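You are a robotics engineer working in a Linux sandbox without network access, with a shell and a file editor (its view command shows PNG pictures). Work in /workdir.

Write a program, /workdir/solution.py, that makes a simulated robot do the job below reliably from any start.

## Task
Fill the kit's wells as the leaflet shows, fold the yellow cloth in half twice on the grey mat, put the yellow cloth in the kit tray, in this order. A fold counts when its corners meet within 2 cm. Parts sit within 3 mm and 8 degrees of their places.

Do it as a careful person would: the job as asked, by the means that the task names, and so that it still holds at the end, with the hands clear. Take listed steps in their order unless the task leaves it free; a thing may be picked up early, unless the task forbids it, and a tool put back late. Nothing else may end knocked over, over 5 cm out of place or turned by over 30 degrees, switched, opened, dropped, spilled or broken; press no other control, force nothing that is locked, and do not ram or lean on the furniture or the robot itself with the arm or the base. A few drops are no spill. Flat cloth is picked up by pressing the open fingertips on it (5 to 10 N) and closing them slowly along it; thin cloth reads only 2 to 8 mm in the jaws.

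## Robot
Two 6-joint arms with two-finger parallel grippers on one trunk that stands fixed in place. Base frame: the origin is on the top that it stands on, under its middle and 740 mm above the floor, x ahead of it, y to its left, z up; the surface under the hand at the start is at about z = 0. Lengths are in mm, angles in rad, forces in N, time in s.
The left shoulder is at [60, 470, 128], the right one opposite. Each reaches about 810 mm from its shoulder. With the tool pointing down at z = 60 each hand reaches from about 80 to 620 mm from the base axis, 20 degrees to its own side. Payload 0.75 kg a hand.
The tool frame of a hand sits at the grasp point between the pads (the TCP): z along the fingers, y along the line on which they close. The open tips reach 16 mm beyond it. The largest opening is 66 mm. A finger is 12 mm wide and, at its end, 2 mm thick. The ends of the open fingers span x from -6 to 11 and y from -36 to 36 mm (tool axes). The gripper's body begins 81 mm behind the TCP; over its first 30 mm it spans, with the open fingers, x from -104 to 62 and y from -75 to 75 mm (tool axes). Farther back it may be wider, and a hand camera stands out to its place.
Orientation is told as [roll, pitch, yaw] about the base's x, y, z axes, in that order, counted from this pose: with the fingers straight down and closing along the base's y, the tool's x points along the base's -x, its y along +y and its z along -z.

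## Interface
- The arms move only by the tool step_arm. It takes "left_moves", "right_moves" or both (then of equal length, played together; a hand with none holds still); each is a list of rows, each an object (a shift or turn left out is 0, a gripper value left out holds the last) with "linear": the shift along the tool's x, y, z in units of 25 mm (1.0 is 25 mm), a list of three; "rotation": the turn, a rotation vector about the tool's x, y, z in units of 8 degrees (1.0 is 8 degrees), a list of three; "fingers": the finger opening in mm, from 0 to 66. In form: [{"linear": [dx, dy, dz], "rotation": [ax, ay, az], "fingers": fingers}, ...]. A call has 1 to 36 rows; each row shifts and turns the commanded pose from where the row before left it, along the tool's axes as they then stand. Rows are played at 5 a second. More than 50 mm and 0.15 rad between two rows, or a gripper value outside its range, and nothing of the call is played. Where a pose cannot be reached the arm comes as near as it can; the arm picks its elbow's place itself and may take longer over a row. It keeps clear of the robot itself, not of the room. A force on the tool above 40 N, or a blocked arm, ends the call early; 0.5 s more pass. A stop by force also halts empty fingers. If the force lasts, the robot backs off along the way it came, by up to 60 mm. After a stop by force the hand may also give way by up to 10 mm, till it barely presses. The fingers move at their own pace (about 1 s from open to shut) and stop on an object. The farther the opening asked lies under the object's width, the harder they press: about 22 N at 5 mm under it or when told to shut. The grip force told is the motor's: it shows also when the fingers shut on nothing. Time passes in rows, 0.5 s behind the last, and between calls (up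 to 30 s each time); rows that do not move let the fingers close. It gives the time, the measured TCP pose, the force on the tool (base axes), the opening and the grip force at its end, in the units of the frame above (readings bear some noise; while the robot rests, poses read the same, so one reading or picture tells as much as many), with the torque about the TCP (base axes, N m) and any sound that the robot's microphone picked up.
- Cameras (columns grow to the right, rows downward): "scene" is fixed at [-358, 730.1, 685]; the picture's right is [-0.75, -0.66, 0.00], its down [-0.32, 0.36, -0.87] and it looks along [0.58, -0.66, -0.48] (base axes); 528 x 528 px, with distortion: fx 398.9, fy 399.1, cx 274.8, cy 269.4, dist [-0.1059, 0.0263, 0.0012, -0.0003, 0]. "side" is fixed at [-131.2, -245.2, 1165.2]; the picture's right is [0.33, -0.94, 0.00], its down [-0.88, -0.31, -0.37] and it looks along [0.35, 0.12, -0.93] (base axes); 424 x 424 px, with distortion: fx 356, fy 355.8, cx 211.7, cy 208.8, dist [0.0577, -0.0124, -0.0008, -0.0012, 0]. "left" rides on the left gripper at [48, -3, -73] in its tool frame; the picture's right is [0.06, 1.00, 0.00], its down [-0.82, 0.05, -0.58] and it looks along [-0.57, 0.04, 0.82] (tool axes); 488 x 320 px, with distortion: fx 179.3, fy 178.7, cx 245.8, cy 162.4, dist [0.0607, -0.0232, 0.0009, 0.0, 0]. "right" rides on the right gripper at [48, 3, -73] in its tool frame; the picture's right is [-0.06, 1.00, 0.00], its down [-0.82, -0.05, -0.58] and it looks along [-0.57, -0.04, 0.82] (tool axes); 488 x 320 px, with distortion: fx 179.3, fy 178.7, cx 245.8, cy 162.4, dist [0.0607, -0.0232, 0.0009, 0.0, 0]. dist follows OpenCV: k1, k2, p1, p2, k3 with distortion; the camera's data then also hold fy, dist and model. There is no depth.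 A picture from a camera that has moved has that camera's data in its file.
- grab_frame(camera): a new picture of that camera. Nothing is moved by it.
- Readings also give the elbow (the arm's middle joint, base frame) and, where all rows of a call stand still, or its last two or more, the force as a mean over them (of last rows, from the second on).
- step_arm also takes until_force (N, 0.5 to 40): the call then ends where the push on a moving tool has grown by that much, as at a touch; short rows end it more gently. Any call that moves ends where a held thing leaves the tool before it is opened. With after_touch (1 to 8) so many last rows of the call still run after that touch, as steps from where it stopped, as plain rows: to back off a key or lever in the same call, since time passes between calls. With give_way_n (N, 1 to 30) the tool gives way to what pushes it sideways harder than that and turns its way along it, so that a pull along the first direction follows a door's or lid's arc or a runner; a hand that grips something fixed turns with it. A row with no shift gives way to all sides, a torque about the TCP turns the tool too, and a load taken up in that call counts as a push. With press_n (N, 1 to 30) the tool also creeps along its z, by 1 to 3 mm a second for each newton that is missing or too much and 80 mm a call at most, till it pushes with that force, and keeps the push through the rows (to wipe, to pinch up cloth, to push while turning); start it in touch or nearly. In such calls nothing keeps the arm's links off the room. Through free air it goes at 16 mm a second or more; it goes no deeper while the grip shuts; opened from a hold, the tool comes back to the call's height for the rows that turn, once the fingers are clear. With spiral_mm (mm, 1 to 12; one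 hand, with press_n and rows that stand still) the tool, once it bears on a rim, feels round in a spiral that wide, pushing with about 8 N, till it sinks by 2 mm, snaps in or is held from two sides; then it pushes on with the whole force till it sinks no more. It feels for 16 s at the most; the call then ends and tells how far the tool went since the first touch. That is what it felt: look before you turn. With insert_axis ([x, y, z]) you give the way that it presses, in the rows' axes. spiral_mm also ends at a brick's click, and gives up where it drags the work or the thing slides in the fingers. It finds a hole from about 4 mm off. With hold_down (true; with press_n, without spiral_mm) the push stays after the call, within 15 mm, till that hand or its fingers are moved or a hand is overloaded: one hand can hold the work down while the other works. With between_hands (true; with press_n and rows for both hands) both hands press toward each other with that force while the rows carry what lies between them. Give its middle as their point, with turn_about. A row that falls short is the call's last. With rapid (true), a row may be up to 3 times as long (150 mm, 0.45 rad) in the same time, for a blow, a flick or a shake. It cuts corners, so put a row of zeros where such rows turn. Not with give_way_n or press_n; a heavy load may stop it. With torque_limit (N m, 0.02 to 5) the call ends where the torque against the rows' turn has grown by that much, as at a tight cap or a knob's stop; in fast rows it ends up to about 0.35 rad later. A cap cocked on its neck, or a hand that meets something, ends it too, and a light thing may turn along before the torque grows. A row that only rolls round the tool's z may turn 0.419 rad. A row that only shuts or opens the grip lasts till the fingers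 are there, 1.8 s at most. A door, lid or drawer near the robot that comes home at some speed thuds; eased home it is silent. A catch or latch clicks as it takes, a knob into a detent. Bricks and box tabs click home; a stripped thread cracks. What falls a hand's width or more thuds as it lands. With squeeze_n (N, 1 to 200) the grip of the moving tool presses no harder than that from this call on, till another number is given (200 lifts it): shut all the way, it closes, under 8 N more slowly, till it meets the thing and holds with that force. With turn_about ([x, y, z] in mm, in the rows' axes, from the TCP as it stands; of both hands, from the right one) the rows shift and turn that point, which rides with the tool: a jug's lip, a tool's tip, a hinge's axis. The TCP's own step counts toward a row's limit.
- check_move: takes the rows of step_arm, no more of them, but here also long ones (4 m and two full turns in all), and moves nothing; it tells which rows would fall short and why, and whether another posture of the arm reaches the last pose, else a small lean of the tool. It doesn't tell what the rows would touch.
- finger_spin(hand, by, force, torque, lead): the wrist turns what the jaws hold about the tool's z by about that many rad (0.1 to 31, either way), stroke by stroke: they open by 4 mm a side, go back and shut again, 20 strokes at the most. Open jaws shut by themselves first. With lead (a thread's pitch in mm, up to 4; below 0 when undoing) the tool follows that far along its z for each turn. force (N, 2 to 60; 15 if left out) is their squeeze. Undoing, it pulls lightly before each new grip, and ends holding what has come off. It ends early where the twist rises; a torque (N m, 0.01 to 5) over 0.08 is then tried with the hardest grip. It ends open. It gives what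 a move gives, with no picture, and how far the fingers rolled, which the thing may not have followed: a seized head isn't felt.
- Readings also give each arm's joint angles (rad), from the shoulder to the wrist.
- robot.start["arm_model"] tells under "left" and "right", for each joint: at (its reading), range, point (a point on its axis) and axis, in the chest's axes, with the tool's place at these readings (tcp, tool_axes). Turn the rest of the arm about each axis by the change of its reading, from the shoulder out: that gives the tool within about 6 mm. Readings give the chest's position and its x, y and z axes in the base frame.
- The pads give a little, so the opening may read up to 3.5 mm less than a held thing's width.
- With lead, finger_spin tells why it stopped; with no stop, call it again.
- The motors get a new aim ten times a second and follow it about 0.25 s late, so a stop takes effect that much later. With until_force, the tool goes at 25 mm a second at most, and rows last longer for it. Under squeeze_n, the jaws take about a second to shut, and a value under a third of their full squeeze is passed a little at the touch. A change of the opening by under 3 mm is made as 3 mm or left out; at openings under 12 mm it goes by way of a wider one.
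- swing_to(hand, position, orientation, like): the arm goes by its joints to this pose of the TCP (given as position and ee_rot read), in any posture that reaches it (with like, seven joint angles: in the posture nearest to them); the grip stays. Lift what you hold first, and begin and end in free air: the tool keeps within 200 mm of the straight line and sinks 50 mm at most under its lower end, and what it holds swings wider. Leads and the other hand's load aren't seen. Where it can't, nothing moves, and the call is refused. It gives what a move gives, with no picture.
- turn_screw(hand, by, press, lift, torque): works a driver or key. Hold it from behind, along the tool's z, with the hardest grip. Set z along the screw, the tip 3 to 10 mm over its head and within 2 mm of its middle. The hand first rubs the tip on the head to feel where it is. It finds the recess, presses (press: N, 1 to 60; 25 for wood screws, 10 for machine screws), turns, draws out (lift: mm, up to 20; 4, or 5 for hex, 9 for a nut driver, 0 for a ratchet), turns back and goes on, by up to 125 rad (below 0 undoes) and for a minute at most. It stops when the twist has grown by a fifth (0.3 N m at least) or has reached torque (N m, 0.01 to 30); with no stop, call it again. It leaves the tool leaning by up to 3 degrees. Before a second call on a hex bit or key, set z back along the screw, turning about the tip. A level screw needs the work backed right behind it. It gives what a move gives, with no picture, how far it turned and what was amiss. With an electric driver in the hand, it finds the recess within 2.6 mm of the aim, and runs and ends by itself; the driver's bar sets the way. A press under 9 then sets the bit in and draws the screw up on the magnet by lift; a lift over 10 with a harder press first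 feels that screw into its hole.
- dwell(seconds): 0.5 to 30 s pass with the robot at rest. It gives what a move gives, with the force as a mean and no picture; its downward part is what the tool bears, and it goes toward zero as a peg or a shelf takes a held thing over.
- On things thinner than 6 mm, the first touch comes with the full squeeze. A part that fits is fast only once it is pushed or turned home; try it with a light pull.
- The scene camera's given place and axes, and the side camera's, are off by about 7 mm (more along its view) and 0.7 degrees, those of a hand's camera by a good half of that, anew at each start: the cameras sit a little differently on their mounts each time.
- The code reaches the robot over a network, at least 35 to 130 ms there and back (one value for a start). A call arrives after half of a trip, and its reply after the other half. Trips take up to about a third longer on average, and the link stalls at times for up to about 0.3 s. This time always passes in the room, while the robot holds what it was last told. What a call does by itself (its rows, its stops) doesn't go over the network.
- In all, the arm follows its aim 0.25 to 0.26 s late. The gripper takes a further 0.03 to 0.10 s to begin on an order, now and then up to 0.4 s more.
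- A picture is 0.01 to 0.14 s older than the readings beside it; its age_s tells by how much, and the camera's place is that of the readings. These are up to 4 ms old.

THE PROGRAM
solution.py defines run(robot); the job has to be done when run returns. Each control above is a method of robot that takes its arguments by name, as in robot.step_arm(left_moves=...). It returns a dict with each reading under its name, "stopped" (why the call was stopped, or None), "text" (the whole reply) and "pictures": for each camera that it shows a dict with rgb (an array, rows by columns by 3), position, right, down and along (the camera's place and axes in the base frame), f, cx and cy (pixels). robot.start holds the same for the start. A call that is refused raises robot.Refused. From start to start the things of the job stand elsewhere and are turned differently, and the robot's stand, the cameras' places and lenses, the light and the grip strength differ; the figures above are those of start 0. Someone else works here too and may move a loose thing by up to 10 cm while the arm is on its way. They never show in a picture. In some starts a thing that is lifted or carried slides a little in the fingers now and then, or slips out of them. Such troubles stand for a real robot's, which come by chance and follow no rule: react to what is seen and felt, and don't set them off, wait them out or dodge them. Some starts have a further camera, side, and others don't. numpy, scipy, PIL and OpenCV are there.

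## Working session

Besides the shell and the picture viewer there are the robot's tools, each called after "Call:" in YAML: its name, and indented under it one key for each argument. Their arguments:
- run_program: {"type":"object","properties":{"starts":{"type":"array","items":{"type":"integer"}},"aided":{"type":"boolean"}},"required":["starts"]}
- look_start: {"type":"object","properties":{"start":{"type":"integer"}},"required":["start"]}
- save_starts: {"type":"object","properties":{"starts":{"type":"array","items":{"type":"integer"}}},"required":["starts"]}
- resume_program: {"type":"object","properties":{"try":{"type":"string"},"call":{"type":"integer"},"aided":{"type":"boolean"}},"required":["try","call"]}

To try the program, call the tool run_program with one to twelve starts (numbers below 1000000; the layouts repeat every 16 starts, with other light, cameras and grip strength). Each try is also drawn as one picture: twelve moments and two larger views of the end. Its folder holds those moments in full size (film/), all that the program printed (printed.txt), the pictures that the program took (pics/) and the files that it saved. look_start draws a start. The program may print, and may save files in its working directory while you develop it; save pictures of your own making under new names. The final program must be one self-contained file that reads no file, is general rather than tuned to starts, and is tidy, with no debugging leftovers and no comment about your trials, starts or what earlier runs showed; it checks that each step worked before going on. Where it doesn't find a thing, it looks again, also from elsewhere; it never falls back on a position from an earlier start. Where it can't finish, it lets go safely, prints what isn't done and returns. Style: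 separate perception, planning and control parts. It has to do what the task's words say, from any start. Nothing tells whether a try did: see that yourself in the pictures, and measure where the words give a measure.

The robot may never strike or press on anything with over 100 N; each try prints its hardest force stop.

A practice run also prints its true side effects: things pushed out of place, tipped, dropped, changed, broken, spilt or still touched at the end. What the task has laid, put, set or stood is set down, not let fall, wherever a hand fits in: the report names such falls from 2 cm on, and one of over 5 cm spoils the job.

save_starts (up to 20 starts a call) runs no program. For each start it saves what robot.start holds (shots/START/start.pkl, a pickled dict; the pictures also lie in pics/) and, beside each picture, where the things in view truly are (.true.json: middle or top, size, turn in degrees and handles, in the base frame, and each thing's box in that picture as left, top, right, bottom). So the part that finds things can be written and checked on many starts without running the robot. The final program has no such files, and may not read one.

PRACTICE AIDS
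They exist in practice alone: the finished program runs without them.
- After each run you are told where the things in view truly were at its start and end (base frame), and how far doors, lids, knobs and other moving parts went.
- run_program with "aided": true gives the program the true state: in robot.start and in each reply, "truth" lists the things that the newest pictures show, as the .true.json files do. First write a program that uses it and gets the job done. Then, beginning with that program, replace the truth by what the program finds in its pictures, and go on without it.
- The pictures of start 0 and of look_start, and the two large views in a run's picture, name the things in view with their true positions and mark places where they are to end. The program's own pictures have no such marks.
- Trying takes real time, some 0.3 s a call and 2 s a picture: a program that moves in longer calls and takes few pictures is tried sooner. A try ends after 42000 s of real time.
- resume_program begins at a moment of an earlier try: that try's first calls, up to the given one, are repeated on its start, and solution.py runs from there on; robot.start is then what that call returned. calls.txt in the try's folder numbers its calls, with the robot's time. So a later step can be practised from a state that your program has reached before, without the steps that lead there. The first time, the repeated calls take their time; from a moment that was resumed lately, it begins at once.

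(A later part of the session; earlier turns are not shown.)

View /tmp/a.png

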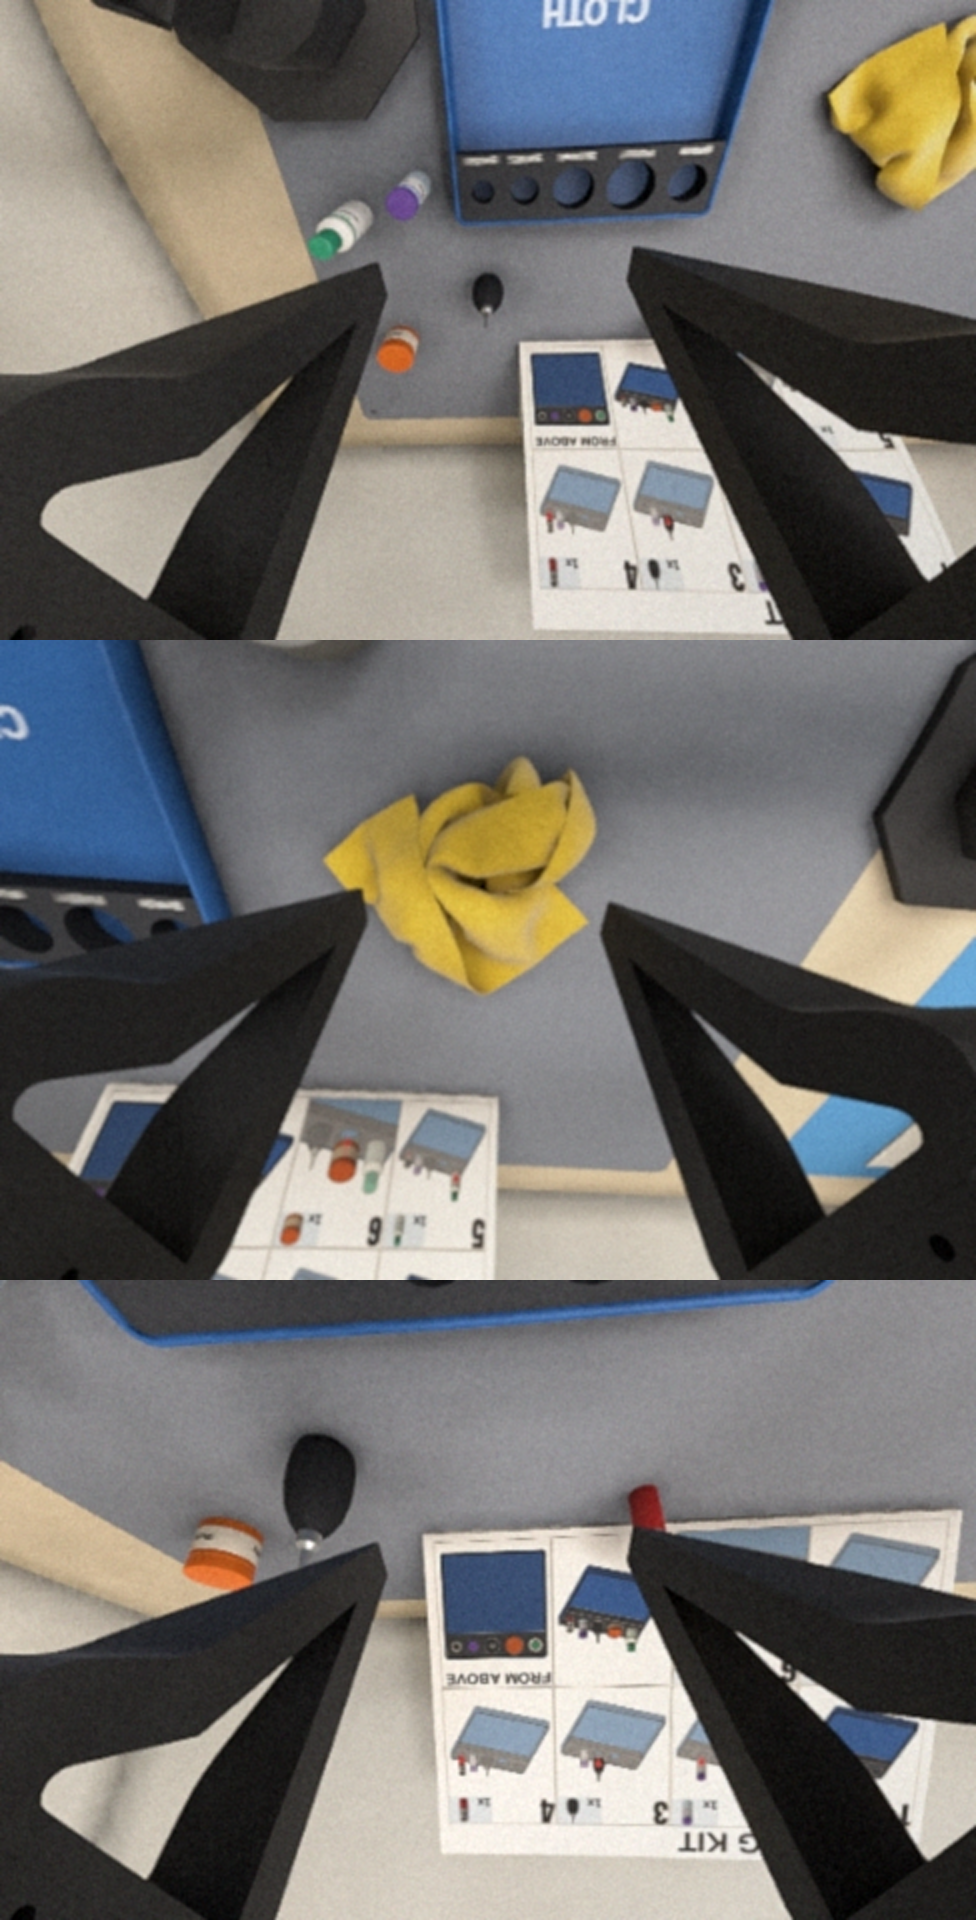

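```bash
mkdir -p /workdir/dev; cd /workdir; cat > dev/lib.py <<'EOF'
import numpy as np, pickle, time, cv2
from scipy.spatial.transform import Rotation as Rot
R0=np.diag([-1.,1,-1])
def rv(v): return Rot.from_rotvec(np.asarray(v,float)).as_matrix()
def logR(R): return Rot.from_matrix(R).as_rotvec()
def rpy2R(r): return Rot.from_euler('xyz',r).as_matrix()@R0
def R2rpy(R): return Rot.from_matrix(R@R0).as_euler('xyz')
def tool(yaw=0,pitch=0,roll=0): return rpy2R(np.radians([roll,pitch,yaw]))
J=[0,1,3,4,5,6]
class Kin:
    def __init__(s,m,chest=(0,0,128.)):
        s.at=np.array(m['at'])[J]; s.range=np.array(m['range'])[J]
        s.pt=np.array(m['point'])[J]+chest; ax=np.array(m['axis'])[J]; s.ax=ax/np.linalg.norm(ax,axis=1)[:,None]
        s.p=np.array(m['tcp'])+chest; u,_,v=np.linalg.svd(np.array(m['tool_axes']).T); s.R=u@v
    def fk(s,q,full=False):
        R=np.eye(3); t=np.zeros(3); P=[];A=[]
        for i in range(6):
            P.append(R@s.pt[i]+t); A.append(R@s.ax[i])
            Q=cv2.Rodrigues(s.ax[i]*(q[i]-s.at[i]))[0]
            t=t+R@(s.pt[i]-Q@s.pt[i]); R=R@Q
        if full: return R@s.p+t,R@s.R,np.array(P),np.array(A)
        return R@s.p+t,R@s.R
    def jac(s,q):
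        p,R,P,A=s.fk(q,True)
        return np.vstack([np.cross(A,p-P).T,A.T])
    def ik(s,p,R,q):
        q=np.array(q,float); W=np.array([1,1,1,200,200,200.])
        for it in range(60):
            p1,R1=s.fk(q); e=np.r_[p-p1,logR(R@R1.T)]*W
            if np.linalg.norm(e)<0.02: break
            Jm=s.jac(q)*W[:,None]
            dq=np.linalg.solve(Jm.T@Jm+25*np.eye(6),Jm.T@e)
            q=np.clip(q+dq*min(1,0.3/np.abs(dq).max()),s.range[:,0],s.range[:,1])
        return q,np.linalg.norm(e)
class Bot:
    def __init__(s,robot):
        s.r=robot; s.last=robot.start; s.log=[]; s.t0=time.time()
        s.cmd={h:s.pose(h) for h in('left','right')}
        if 'arm_model' in robot.start: s.kin={h:Kin(robot.start['arm_model'][h]) for h in('left','right')}
        s.truth={}; s.note(robot.start,'start')
    def note(s,r,kind,**kw):
        for t in r.get('truth',[]) or []:
            if 'centre' in t: s.truth[t['name']]=t
        s.log.append(dict(kind=kind,reply={k:v for k,v in r.items()},cmd=dict(s.cmd),state={k:v for k,v in s.last.items() if k not in('pictures','truth')},**kw))
    def save(s): pickle.dump(s.log,open('log.pkl','wb'))
    def pose(s,h): return np.array(s.last[h+'_position'],float),rpy2R(s.last[h+'_ee_rot'])
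    def q(s,h): return np.array(s.last[h+'_joint angles'])[J]
    def force(s,h): return np.array(s.last[h+'_wrist_force'])
    def gap(s,h): return s.last[h+'_finger_gap']
    def play(s,paths,fingers={},**kw):
        n=max(len(v) for v in paths.values())
        for a in range(0,n,36):
            args={}
            for h,path in paths.items():
                rows=[]; p,R=s.cmd[h]
                for k in range(a,min(n,a+36)):
                    p1,R1=path[min(k,len(path)-1)]
                    row=dict(linear=(R.T@(p1-p)/25).tolist(),rotation=(logR(R.T@R1)/np.radians(8)).tolist())
                    if h in fingers:
                        f=fingers[h]; row['fingers']=float(f[min(k,len(f)-1)] if np.ndim(f) else f)
                    rows.append(row); p,R=p1,R1
                s.cmd[h]=(np.array(p,float),R); args[h+'_moves']=rows
            s.last=s.r.step_arm(**args,**kw); s.note(s.last,'step',args=args,kw=kw)
            if s.last['stopped'] or 'press_n' in kw:
                for h in paths: s.cmd[h]=s.pose(h)
            if s.last['stopped']: print('STOPPED',s.last['stopped']); break
        return s.last
    def go(s,goals,step=40,turn=0.13,fingers={},hold=0,**kw):
        goals={h:(np.array(g[0],float),s.cmd[h][1] if g[1] is None else g[1]) for h,g in goals.items()}
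        n=1
        for h,(p,R) in goals.items():
            p0,Ra=s.cmd[h]
            n=max(n,int(np.ceil(np.linalg.norm(p-p0)/step)),int(np.ceil(np.linalg.norm(logR(Ra.T@R))/turn)))
        paths={}
        for h,(p,R) in goals.items():
            p0,Ra=s.cmd[h]; w=logR(Ra.T@R)
            paths[h]=[(p0+(p-p0)*k/n,Ra@rv(w*k/n)) for k in range(1,n+1)]+[(p,R)]*hold
        return s.play(paths,fingers,**kw)
    def swing(s,h,p,R):
        s.last=s.r.swing_to(hand=h,position=[float(v) for v in p],orientation=R2rpy(R).tolist()); s.cmd[h]=(np.array(p,float),R); s.note(s.last,'swing')
    def grab(s,c,tag=''):
        r=s.r.grab_frame(camera=c); s.note(r,'grab',cam=c,tag=tag); return r['pictures'][c]
EOF
cat > solution.py <<'EOF'
import sys; sys.path.insert(0,'/workdir/dev')
from lib import *
def run(robot):
    b=Bot(robot)
    try:
        b.go({'left':([300,300,280],tool(-30)),'right':([250,-300,280],tool(0))})
        P=[([200,-250,220],0,10,0),([200,-220,130],0,10,0),([230,-220,130],0,25,0),([220,-300,130],0,0,0),([220,-130,130],0,0,0),
           ([220,-130,130],45,0,0),([220,-220,130],45,0,0),([220,-300,130],45,0,0),([200,-300,140],90,0,0),([200,-220,140],90,0,0),([150,-220,250],90,20,0),
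           ([200,-150,250],60,30,0),([300,-100,200],60,30,0),([300,-200,200],20,40,0),([330,-350,200],0,40,0),([250,-380,200],40,0,0),([200,-200,300],0,20,0),
           ([150,-220,150],0,-20,0),([200,-220,130],0,10,0),([215,-220,70],0,0,0),([200,-250,220],0,10,0)]
        for p,y,pi,ro in P:
            b.go({'right':(p,tool(y,pi,ro))},hold=1); b.grab('right')
        b.go({'right':([280,-400,280],tool(0))})
        P=[([200,100,250],-90,0,0),([200,0,200],-70,0,0),([150,0,150],-90,0,0),([250,-50,130],-90,-10,0),([250,50,150],-90,-20,0),([300,50,200],-120,-10,0),([200,200,250],-90,-15,0),([150,-20,180],-45,0,0),([200,100,250],-90,0,0)]
        for p,y,pi,ro in P:
            b.go({'left':(p,tool(y,pi,ro))},hold=1); b.grab('left')
    finally:
        b.save(); print('real',time.time()-b.t0, b.last['time'])
EOF
```

```text
(no output)
```

Call:
run_program:
  starts: [1,2,3,5,6,9]
  aided: true

```text
start 1: the program ran to its end; ended at 56 s after 62 calls; force stops 0; side effects: none; picture: runs/004_start1/film.png
truly, at the start (base frame, mm): swab tube middle [222.0, -388.0, 42.0], turned 154.0 degrees; air blower middle [341.0, -320.0, 49.0], turned 7.0 degrees; dust brush middle [396.0, -107.0, 35.0], turned -61.0 degrees; spray bottle middle [253.0, -461.0, 51.0], turned 87.0 degrees; putty jar middle [422.0, -440.0, 23.0], turned -50.0 degrees; yellow cloth middle [159.0, 97.0, 20.0], its own corners [[88.0, 152.0, 15.0], [149.0, 95.0, 1.0], [111.0, 55.0, 19.0], [198.0, 194.0, 2.0]], 26% lying open; grey mat top [272.0, -70.0, 0.0], turned -90.0 degrees; kit tray top [93.0, -220.0, 4.0], turned -90.0 degrees; scrap tray middle [237.0, 685.0, 12.0], turned -90.0 degrees; kit tray middle [125.0, -220.0, 15.0], turned -90.0 degrees; leaflet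 middle [526.0, -70.0, 133.0], turned -90.0 degrees; leaflet middle [436.0, 860.0, 133.0], turned -90.0 degrees; parts board middle [107.0, 700.0, 7.0], turned -90.0 degrees
truly, at the end (base frame, mm): swab tube middle [222.0, -388.0, 42.0], turned 154.0 degrees; air blower middle [341.0, -320.0, 49.0], turned 7.0 degrees; dust brush middle [396.0, -107.0, 35.0], turned -61.0 degrees; spray bottle middle [253.0, -461.0, 51.0], turned 87.0 degrees; putty jar middle [422.0, -440.0, 23.0], turned -50.0 degrees; yellow cloth middle [159.0, 97.0, 20.0], its own corners [[88.0, 152.0, 15.0], [149.0, 95.0, 1.0], [111.0, 55.0, 19.0], [198.0, 194.0, 2.0]], 26% lying open; grey mat top [272.0, -70.0, 0.0], turned -90.0 degrees; kit tray top [93.0, -220.0, 4.0], turned -90.0 degrees; kit tray middle [125.0, -220.0, 15.0], turned -90.0 degrees; leaflet middle [526.0, -70.0, 133.0], turned -90.0 degrees
real 125.8137743473053 55.7

start 2: the program ran to its end; ended at 56 s after 62 calls; force stops 0; side effects: none; picture: runs/004_start2/film.png
truly, at the start (base frame, mm): swab tube middle [318.0, -190.0, 42.0], turned 9.0 degrees; air blower middle [322.0, -406.0, 49.0], turned 173.0 degrees; dust brush middle [314.0, -60.0, 35.0], turned -148.0 degrees; spray bottle middle [508.0, -360.0, 51.0], turned 13.0 degrees; putty jar middle [343.0, -321.0, 23.0], turned -48.0 degrees; yellow cloth middle [225.0, 87.0, 22.0], its own corners [[141.0, 137.0, 5.0], [207.0, 84.0, 1.0], [187.0, 32.0, 9.0], [271.0, 189.0, 1.0]], 26% lying open; grey mat top [272.0, -70.0, 0.0], turned -90.0 degrees; kit tray top [93.0, -220.0, 4.0], turned -90.0 degrees; scrap tray middle [237.0, 685.0, 12.0], turned -90.0 degrees; kit tray middle [125.0, -220.0, 15.0], turned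 -90.0 degrees; leaflet middle [436.0, 860.0, 133.0], turned -90.0 degrees
truly, at the end (base frame, mm): swab tube middle [318.0, -190.0, 42.0], turned 9.0 degrees; air blower middle [322.0, -406.0, 49.0], turned 173.0 degrees; dust brush middle [314.0, -60.0, 35.0], turned -148.0 degrees; spray bottle middle [508.0, -360.0, 51.0], turned 13.0 degrees; putty jar middle [343.0, -321.0, 23.0], turned -48.0 degrees; yellow cloth middle [225.0, 87.0, 22.0], its own corners [[141.0, 137.0, 5.0], [207.0, 84.0, 1.0], [187.0, 32.0, 9.0], [271.0, 189.0, 1.0]], 26% lying open; grey mat top [272.0, -70.0, 0.0], turned -90.0 degrees; kit tray top [93.0, -220.0, 4.0], turned -90.0 degrees; leaflet middle [494.0, 34.0, 133.0], turned -93.0 degrees; kit tray middle [125.0, -220.0, 15.0], turned -90.0 degrees
real 127.33873701095581 55.5

start 3: the program ran to its end; ended at 60 s after 62 calls; force stops 0; side effects: none; picture: runs/004_start3/film.png
truly, at the start (base frame, mm): swab tube middle [306.0, 11.0, 42.0], turned -102.0 degrees; air blower middle [336.0, -263.0, 49.0], turned 91.0 degrees; dust brush middle [398.0, -360.0, 35.0], turned -177.0 degrees; spray bottle middle [311.0, -344.0, 51.0], turned -143.0 degrees; putty jar middle [416.0, -433.0, 23.0], turned -75.0 degrees; yellow cloth middle [233.0, 100.0, 22.0], its own corners [[152.0, 150.0, 5.0], [220.0, 94.0, 1.0], [197.0, 60.0, 22.0], [280.0, 206.0, 1.0]], 24% lying open; grey mat top [272.0, -70.0, 0.0], turned -90.0 degrees; kit tray top [93.0, -220.0, 4.0], turned -90.0 degrees; kit tray middle [125.0, -220.0, 15.0], turned -90.0 degrees; leaflet middle [527.0, -95.0, 133.0], turned -91.0 degrees; scrap tray middle [237.0, 685.0, 12.0], turned -90.0 degrees; leaflet middle [436.0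, 860.0, 133.0], turned -90.0 degrees
truly, at the end (base frame, mm): swab tube middle [306.0, 11.0, 42.0], turned -102.0 degrees; air blower middle [336.0, -263.0, 49.0], turned 91.0 degrees; dust brush middle [398.0, -360.0, 35.0], turned -177.0 degrees; spray bottle middle [311.0, -344.0, 51.0], turned -143.0 degrees; putty jar middle [416.0, -433.0, 23.0], turned -75.0 degrees; yellow cloth middle [233.0, 100.0, 22.0], its own corners [[152.0, 150.0, 5.0], [220.0, 94.0, 1.0], [197.0, 60.0, 22.0], [280.0, 206.0, 1.0]], 24% lying open; grey mat top [272.0, -70.0, 0.0], turned -90.0 degrees; kit tray top [93.0, -220.0, 4.0], turned -90.0 degrees; kit tray middle [125.0, -220.0, 15.0], turned -90.0 degrees; leaflet middle [527.0, -95.0, 133.0], turned -91.0 degrees
real 139.34629797935486 60.3

start 5: the program ran to its end; ended at 55 s after 62 calls; force stops 0; side effects: none; picture: runs/004_start5/film.png
truly, at the start (base frame, mm): swab tube middle [354.0, -346.0, 42.0], turned 5.0 degrees; air blower middle [310.0, -440.0, 49.0], turned -113.0 degrees; dust brush middle [347.0, -68.0, 35.0], turned -154.0 degrees; spray bottle middle [374.0, -245.0, 51.0], turned -150.0 degrees; putty jar middle [298.0, -242.0, 23.0], turned -179.0 degrees; yellow cloth middle [220.0, 62.0, 23.0], its own corners [[167.0, 145.0, 7.0], [204.0, 58.0, 1.0], [152.0, 38.0, 1.0], [315.0, 104.0, 1.0]], 23% lying open; grey mat top [272.0, -70.0, 0.0], turned -90.0 degrees; kit tray top [93.0, -220.0, 4.0], turned -90.0 degrees; kit tray middle [125.0, -220.0, 15.0], turned -90.0 degrees; scrap tray middle [237.0, 685.0, 12.0], turned -90.0 degrees; leaflet middle [524.0, -128.0, 133.0], turned -93.0 degrees; leaflet middle [436.0, 860.0, 133.0], turned -90.0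 degrees; new charging board middle [107.0, 700.0, 15.0], turned -90.0 degrees; parts board middle [107.0, 700.0, 7.0], turned -90.0 degrees
truly, at the end (base frame, mm): swab tube middle [354.0, -346.0, 42.0], turned 5.0 degrees; air blower middle [310.0, -440.0, 49.0], turned -113.0 degrees; dust brush middle [347.0, -68.0, 35.0], turned -154.0 degrees; spray bottle middle [374.0, -245.0, 51.0], turned -150.0 degrees; putty jar middle [298.0, -242.0, 23.0], turned -179.0 degrees; yellow cloth middle [220.0, 62.0, 23.0], its own corners [[167.0, 145.0, 7.0], [204.0, 58.0, 1.0], [152.0, 38.0, 1.0], [315.0, 104.0, 1.0]], 23% lying open; grey mat top [272.0, -70.0, 0.0], turned -90.0 degrees; kit tray top [93.0, -220.0, 4.0], turned -90.0 degrees; kit tray middle [125.0, -220.0, 15.0], turned -90.0 degrees; leaflet middle [524.0, -128.0, 133.0], turned -93.0 degrees
real 131.0525426864624 54.8

start 6: the program ran to its end; ended at 56 s after 62 calls; force stops 0; side effects: none; picture: runs/004_start6/film.png
truly, at the start (base frame, mm): swab tube middle [247.0, -26.0, 42.0], turned 55.0 degrees; air blower middle [333.0, -232.0, 49.0], turned -8.0 degrees; dust brush middle [361.0, -5.0, 35.0], turned 151.0 degrees; spray bottle middle [268.0, -422.0, 51.0], turned -173.0 degrees; putty jar middle [376.0, -393.0, 23.0], turned -88.0 degrees; yellow cloth middle [208.0, 52.0, 21.0], its own corners [[151.0, 126.0, 6.0], [201.0, 50.0, 1.0], [159.0, 36.0, 39.0], [279.0, 141.0, 1.0]], 26% lying open; grey mat top [272.0, -70.0, 0.0], turned -90.0 degrees; kit tray top [93.0, -220.0, 4.0], turned -90.0 degrees; scrap tray middle [237.0, 685.0, 12.0], turned -90.0 degrees; kit tray middle [125.0, -220.0, 15.0], turned -90.0 degrees; leaflet middle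 [526.0, -70.0, 133.0], turned -90.0 degrees; leaflet middle [436.0, 860.0, 133.0], turned -90.0 degrees; parts board middle [107.0, 700.0, 7.0], turned -90.0 degrees
truly, at the end (base frame, mm): swab tube middle [247.0, -26.0, 42.0], turned 55.0 degrees; air blower middle [333.0, -232.0, 49.0], turned -8.0 degrees; dust brush middle [361.0, -5.0, 35.0], turned 151.0 degrees; spray bottle middle [268.0, -422.0, 51.0], turned -173.0 degrees; putty jar middle [376.0, -393.0, 23.0], turned -88.0 degrees; yellow cloth middle [208.0, 52.0, 21.0], its own corners [[151.0, 126.0, 6.0], [201.0, 50.0, 1.0], [159.0, 36.0, 39.0], [279.0, 141.0, 1.0]], 26% lying open; grey mat top [272.0, -70.0, 0.0], turned -90.0 degrees; kit tray top [93.0, -220.0, 4.0], turned -90.0 degrees; kit tray middle [125.0, -220.0, 15.0], turned -90.0 degrees; leaflet middle [526.0, -70.0, 133.0], turned -90.0 degrees
real 127.91325974464417 55.8

start 9: the program ran to its end; ended at 58 s after 62 calls; force stops 0; side effects: none; picture: runs/004_start9/film.png
truly, at the start (base frame, mm): swab tube middle [353.0, -131.0, 42.0], turned 37.0 degrees; air blower middle [362.0, -301.0, 49.0], turned -117.0 degrees; dust brush middle [324.0, -407.0, 35.0], turned 98.0 degrees; spray bottle middle [355.0, 51.0, 51.0], turned -41.0 degrees; putty jar middle [282.0, -473.0, 23.0], turned -63.0 degrees; yellow cloth middle [197.0, 106.0, 20.0], its own corners [[131.0, 180.0, 4.0], [184.0, 104.0, 1.0], [154.0, 90.0, 33.0], [279.0, 196.0, 1.0]], 25% lying open; grey mat top [272.0, -70.0, 0.0], turned -90.0 degrees; kit tray top [93.0, -220.0, 4.0], turned -90.0 degrees; scrap tray middle [237.0, 685.0, 12.0], turned -90.0 degrees; kit tray middle [125.0, -220.0, 15.0], turned -90.0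 degrees; leaflet middle [436.0, 860.0, 133.0], turned -90.0 degrees; leaflet middle [511.0, -96.0, 133.0], turned -92.0 degrees; parts board middle [107.0, 700.0, 7.0], turned -90.0 degrees
truly, at the end (base frame, mm): swab tube middle [353.0, -131.0, 42.0], turned 37.0 degrees; air blower middle [362.0, -301.0, 49.0], turned -117.0 degrees; dust brush middle [324.0, -407.0, 35.0], turned 98.0 degrees; spray bottle middle [355.0, 51.0, 51.0], turned -41.0 degrees; putty jar middle [282.0, -473.0, 23.0], turned -63.0 degrees; yellow cloth middle [197.0, 106.0, 20.0], its own corners [[131.0, 180.0, 4.0], [184.0, 104.0, 1.0], [154.0, 90.0, 33.0], [279.0, 196.0, 1.0]], 25% lying open; grey mat top [272.0, -70.0, 0.0], turned -90.0 degrees; kit tray top [93.0, -220.0, 4.0], turned -90.0 degrees; kit tray middle [125.0, -220.0, 15.0], turned -90.0 degrees; leaflet middle [511.0, -96.0, 133.0], turned -92.0 degrees
real 132.10135769844055 57.5
```

```bash
cd /workdir; ls -lt --time-style=full-iso runs/*/log.pkl; tail -n 5 runs/*/printed.txt | grep -v '^\(left\|right\|chest\)' | cut -c1-200
```

```text
-rw-r--r-- 1 agent agent 16585719 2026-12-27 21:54:49.453202615 +0000 runs/004_start3/log.pkl
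-rw-r--r-- 1 agent agent 16585918 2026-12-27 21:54:42.109202945 +0000 runs/004_start9/log.pkl
-rw-r--r-- 1 agent agent 16586614 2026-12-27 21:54:42.045202947 +0000 runs/004_start5/log.pkl
-rw-r--r-- 1 agent agent 16586357 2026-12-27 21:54:38.861203090 +0000 runs/004_start6/log.pkl
-rw-r--r-- 1 agent agent 16586901 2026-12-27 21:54:38.705203097 +0000 runs/004_start2/log.pkl
-rw-r--r-- 1 agent agent 16586026 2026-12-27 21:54:35.833203226 +0000 runs/004_start1/log.pkl
==> runs/003_start1/printed.txt <==

==> runs/004_start1/printed.txt <==
real 125.8137743473053 55.7

==> runs/004_start2/printed.txt <==
real 127.33873701095581 55.5

==> runs/004_start3/printed.txt <==
real 139.34629797935486 60.3

==> runs/004_start5/printed.txt <==
real 131.0525426864624 54.8

==> runs/004_start6/printed.txt <==
real 127.91325974464417 55.8

==> runs/004_start9/printed.txt <==
real 132.10135769844055 57.5
```

```bash
cd /workdir; cat > dev/ana.py <<'EOF'
import sys; sys.path.insert(0,'/workdir/dev')
from lib import *
import glob
def load(run): return pickle.load(open(f'/workdir/runs/{run}/log.pkl','rb'))
def grabs(run,cam=None): return [e for e in load(run) if e['kind']=='grab' and (cam is None or e['cam']==cam)]
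def pic(e): return e['reply']['pictures'][e['cam']]
def sheet(ims,cols,path='/tmp/a.png',scale=1):
    ims=[cv2.resize(i,None,fx=scale,fy=scale,interpolation=cv2.INTER_CUBIC if scale>1 else cv2.INTER_AREA) for i in ims]
    H=max(i.shape[0] for i in ims); W=max(i.shape[1] for i in ims)
    ims=[np.pad(i,((0,H-i.shape[0]),(0,W-i.shape[1]),(0,0))) for i in ims]
    while len(ims)%cols: ims.append(ims[0]*0)
    cv2.imwrite(path,np.vstack([np.hstack(ims[i:i+cols]) for i in range(0,len(ims),cols)])[:,:,::-1])
def camof(p):
    R=np.array([p['right'],p['down'],p['along']],float).T; u,_,v=np.linalg.svd(R)
    return np.array(p['position'],float),u@v
def Kof(p): return np.array([[p['f'],0,p['cx']],[0,p['fy'],p['cy']],[0,0,1.]])
def proj(p,X,pose=None):
    c,R=pose or camof(p); Y=(np.asarray(X,float)-c)@R
    x=Y[...,0]/Y[...,2]; y=Y[...,1]/Y[...,2]; k1,k2,p1,p2,k3=p['dist']; r=x*x+y*y
    g=1+k1*r+k2*r*r+k3*r**3
    return np.stack([p['f']*(x*g+2*p1*x*y+p2*(r+2*x*x))+p['cx'],p['fy']*(y*g+p1*(r+2*y*y)+2*p2*x*y)+p['cy']],-1)
def rays(p,uv,pose=None):
    c,R=pose or camof(p)
    n=cv2.undistortPointsIter(np.asarray(uv,float).reshape(-1,1,2),Kof(p),np.array(p['dist'],float),None,None,(3,30,1e-6))[:,0]
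    return np.c_[n,np.ones(len(n))]@R.T
def onplane(p,uv,z,pose=None):
    c,R=pose or camof(p); d=rays(p,uv,pose); return c+d*((z-c[2])/d[:,2])[:,None]
EOF
python3 -c "
from dev.ana import *
g=grabs('004_start2')
sheet([pic(g[i])['rgb'] for i in (2,19,10,24)],2,scale=2)
"
```

```text
(no output)
```

View /tmp/a.png

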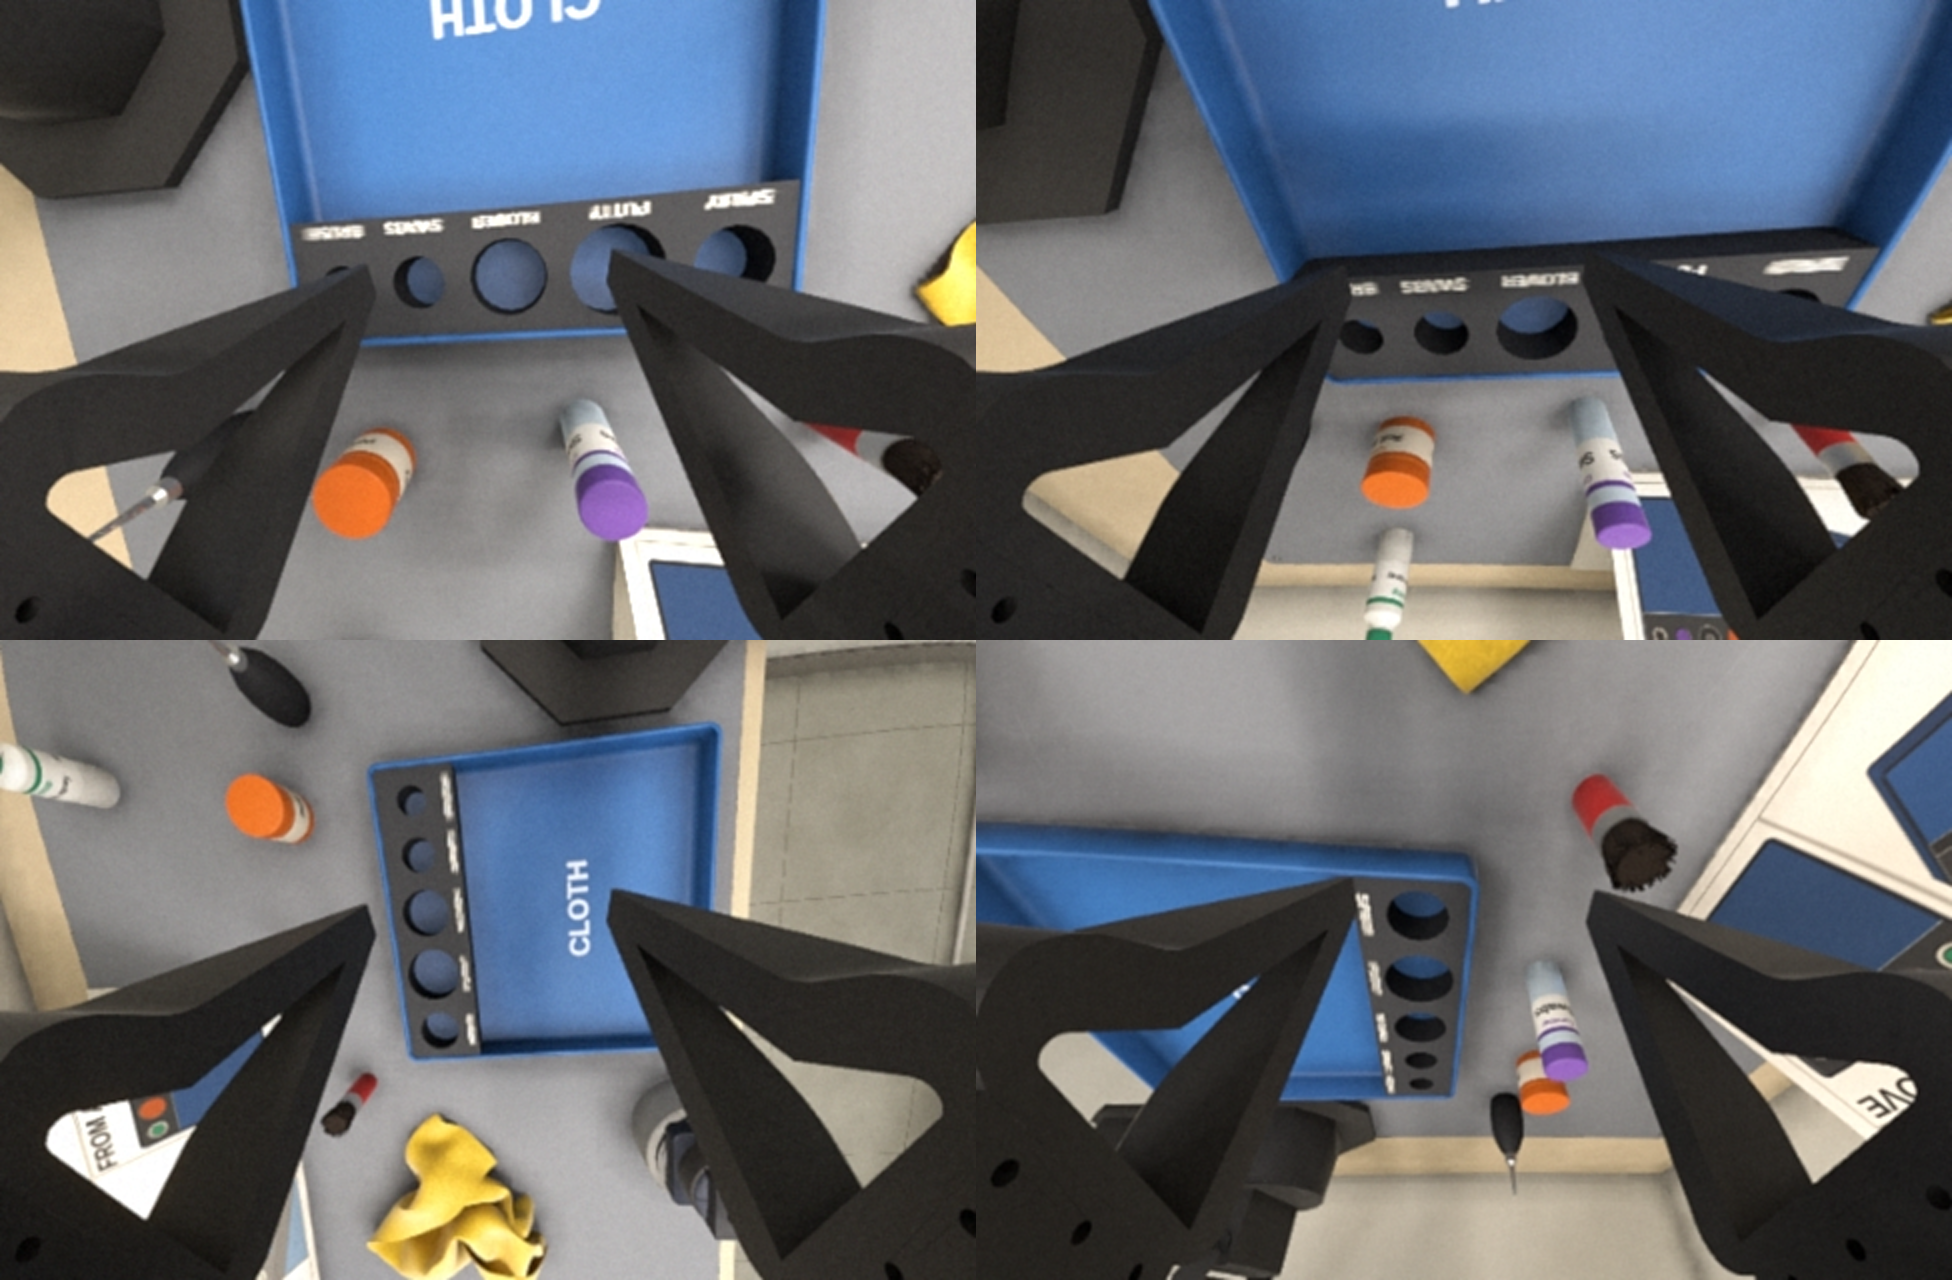

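```bash
cd /workdir
cat > dev/trayfit.py <<'EOF'
from ana import *
from scipy.ndimage import map_coordinates
from scipy.optimize import least_squares
P0=dict(hx=134,hy=128,H=30,bx=133,by=127,fx=66.,fz=26.,fl=4.,wx=100.,y0=-100,y1=-62,y2=-14,y3=42,y4=97,r0=12,r1=14.5,r2=20.5,r3=24,r4=18,ix=131.,iy=125.)
def model(P,c,T=(125,-220),M=(272,-70)):
    """points, outward normals(3d), kind"""
    X=[];N=[];K=[];Tn=[]
    c=c-np.array([T[0],T[1],0])
    def line(a,b,n,k,m):
        a=np.array(a,float);b=np.array(b,float)
        for t in np.linspace(0,1,m): X.append(a+(b-a)*t);N.append(n);K.append(k);Tn.append((b-a)/np.linalg.norm(b-a))
    for s in(1,-1):
        if s*c[0]<P['hx']-20: line([s*P['hx'],-115,P['H']],[s*P['hx'],115,P['H']],[s,0,0],0,30)
        elif s*c[0]>P['hx']+40: line([s*P['bx'],-110,0],[s*P['bx'],110,0],[s,0,0],1,30)
        if s*c[1]<P['hy']-20: line([-120,s*P['hy'],P['H']],[120,s*P['hy'],P['H']],[0,s,0],0,30)
        elif s*c[1]>P['hy']+40: line([-115,s*P['by'],0],[115,s*P['by'],0],[0,s,0],1,30)
    if c[0]>P['fx']+3: line([P['fx'],-100,P['fz']],[P['fx'],100,P['fz']],[1,0,0],2,30)
    elif c[0]<P['fx']-3: line([P['fx'],-100,P['fl']],[P['fx'],100,P['fl']],[1,0,0],2,30)
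    for i in range(5):
        for a in np.arange(20)*np.pi/10:
            u=np.array([np.cos(a),np.sin(a),0]); X.append(np.array([P['wx'],P[f'y{i}'],P['fz']])+u*P[f'r{i}']); N.append(u); Tn.append([-u[1],u[0],0])
            d=X[-1]-c; f=X[-1]+d*((P['fl']-P['fz'])/d[2]); m=P[f'r{i}']-np.hypot(f[0]-P['wx'],f[1]-P[f'y{i}'])
            K.append(3 if m>2.5 else 4 if m<-3.5 else 9)
    n=len(X)
    o=np.array([M[0]-T[0],M[1]-T[1],0])
    line(o+[305,-430,0],o+[305,-200,0],[1,0,0],5,20); line(o+[305,300,0],o+[305,430,0],[1,0,0],5,10);line(o+[-305,-250,0],o+[-305,430,0],[-1,0,0],5,30)
    line(o+[-50,-455,0],o+[290,-455,0],[0,-1,0],5,25); line(o+[-50,455,0],o+[290,455,0],[0,1,0],5,25)
    return np.array(X)+[T[0],T[1],0],np.array(N,float),np.array(Tn),np.array(K)
def fingermask(rgb):
    g=cv2.GaussianBlur(rgb,(0,0),1).max(2)
    m=np.zeros(g.shape,np.uint8)
    cv2.fillPoly(m,[np.array([[0,178],[80,172],[192,118],[202,145],[146,320],[0,320]]),np.array([[488,158],[410,160],[308,112],[296,140],[360,320],[488,320]])],1)
    return m>0
def measure(p,pose,P,rng,kinds):
    rgb=p['rgb'].astype(np.float32); X,N,Tn,K=model(P,pose[0])
    ch={0:rgb[...,2]-rgb[...,0],4:-rgb.mean(2)}
    for k in(1,2,3,5): ch[k]=ch[0]
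    fm=fingermask(p['rgb'])
    if p['name']=='left': fm=fm[:,::-1]|np.roll(fm[:,::-1],-8,1)
    Y=(X-pose[0])@pose[1]; ok=(Y[:,2]>20)&(np.hypot(Y[:,0],Y[:,1])<1.6*Y[:,2])
    uv=proj(p,X,pose); t=proj(p,X+Tn*.1,pose)-uv; n=np.c_[-t[:,1],t[:,0]]; n/=np.linalg.norm(n,axis=1)[:,None]
    n*=np.sign(((proj(p,X+N*.1,pose)-uv)*n).sum(1))[:,None]
    ok&=(uv[:,0]>3)&(uv[:,0]<484)&(uv[:,1]>3)&(uv[:,1]<316)&np.isin(K,kinds)
    s=np.arange(-rng,rng+.01,.25); out=[]
    for i in np.where(ok)[0]:
        pts=uv[i]+s[:,None]*n[i]; tt=np.array([-n[i,1],n[i,0]])
        f=lambda q:sum(map_coordinates(ch[K[i]],(q+tt*o)[:,::-1].T,order=1,mode='nearest') for o in(-1,0,1))/3
        g=f(pts-n[i]*.75)-f(pts+n[i]*.75); j=g.argmax()
        if j==0 or j==len(s)-1 or g[j]<{0:14,1:10,2:14,3:8,4:6,5:12}[K[i]]: continue
        w=np.clip(g-g[j]*.5,0,None)*(abs(s-s[j])<1.6); q=uv[i]+n[i]*(w@s/w.sum())
        if fm[int(np.clip(q[1],0,319)),int(np.clip(q[0],0,487))]: continue
        out.append((i,q,n[i],K[i]))
    return out,X
def upd(pose,x): return pose[0]+x[:3],rv(x[3:]/200)@pose[1]
def fit(p,P,pose=None,sched=((25,[0,1,2,5]),(15,[0,1,2,5]),(8,[0,1,2,5]),(4,[0,1,2,3,4,5]),(3,[0,1,2,3,4,5]))):
    pose=pose or camof(p); p0=camof(p)
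    for rng,kinds in sched:
        m,X=measure(p,pose,P,rng,kinds)
        if len(m)<8: return pose,m,99
        I=[a[0] for a in m]; q=np.array([a[1] for a in m]); n=np.array([a[2] for a in m])
        def res(x):
            ps=upd(pose,x); return np.r_[((proj(p,X[I],ps)-q)*n).sum(1),(ps[0]-p0[0])/(2 if rng>10 else 50),logR(ps[1]@p0[1].T)/.1]
        r=least_squares(res,np.zeros(6),loss='cauchy',f_scale=max(.4,rng/6)); pose=upd(pose,r.x)
    return pose,m,np.median(abs(r.fun[:-6]))
def draw(p,pose,P,m,S=2):
    im=cv2.resize(p['rgb'],None,fx=S,fy=S,interpolation=cv2.INTER_CUBIC); X=model(P,pose[0])[0]
    X=X[((X-pose[0])@pose[1])[:,2]>20]
    for u in proj(p,X,pose):
        if abs(u).max()<1e4: cv2.circle(im,tuple(np.round((u+.5)*S-.5).astype(int)),1,(255,0,0),-1)
    for a in m: cv2.circle(im,tuple(np.round((a[1]+.5)*S-.5).astype(int)),1,(0,255,0),-1)
    return im
if __name__=='__main__':
    g=grabs('004_start2'); ims=[]
    for i in (2,19,10,24):
        p=pic(g[i]); p['name']=g[i]['cam']; pose,m,e=fit(p,P0); print(len(m),e,pose[0]-camof(p)[0],np.degrees(logR(pose[1]@camof(p)[1].T))); ims.append(draw(p,pose,P0,m))
    sheet(ims,2)
EOF
cd dev; python3 trayfit.py
```

```text
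98 0.12321482124698842 [ 2.46245861 -4.8709433   3.28967659] [-2.3776669   0.21724288 -0.88857334]
112 0.1890039822377365 [ 3.63925367 -1.90608881  1.34086694] [-2.60061271 -0.52975831 -1.41206932]
203 0.19176684054195084 [ 1.28100273 -4.57931025  4.13219281] [-2.19844615 -1.62157127 -2.18579454]
213 0.3466664668277298 [-11.49797511  -4.4858686   12.72108845] [-0.5605352  -2.12585021  0.81395903]
```

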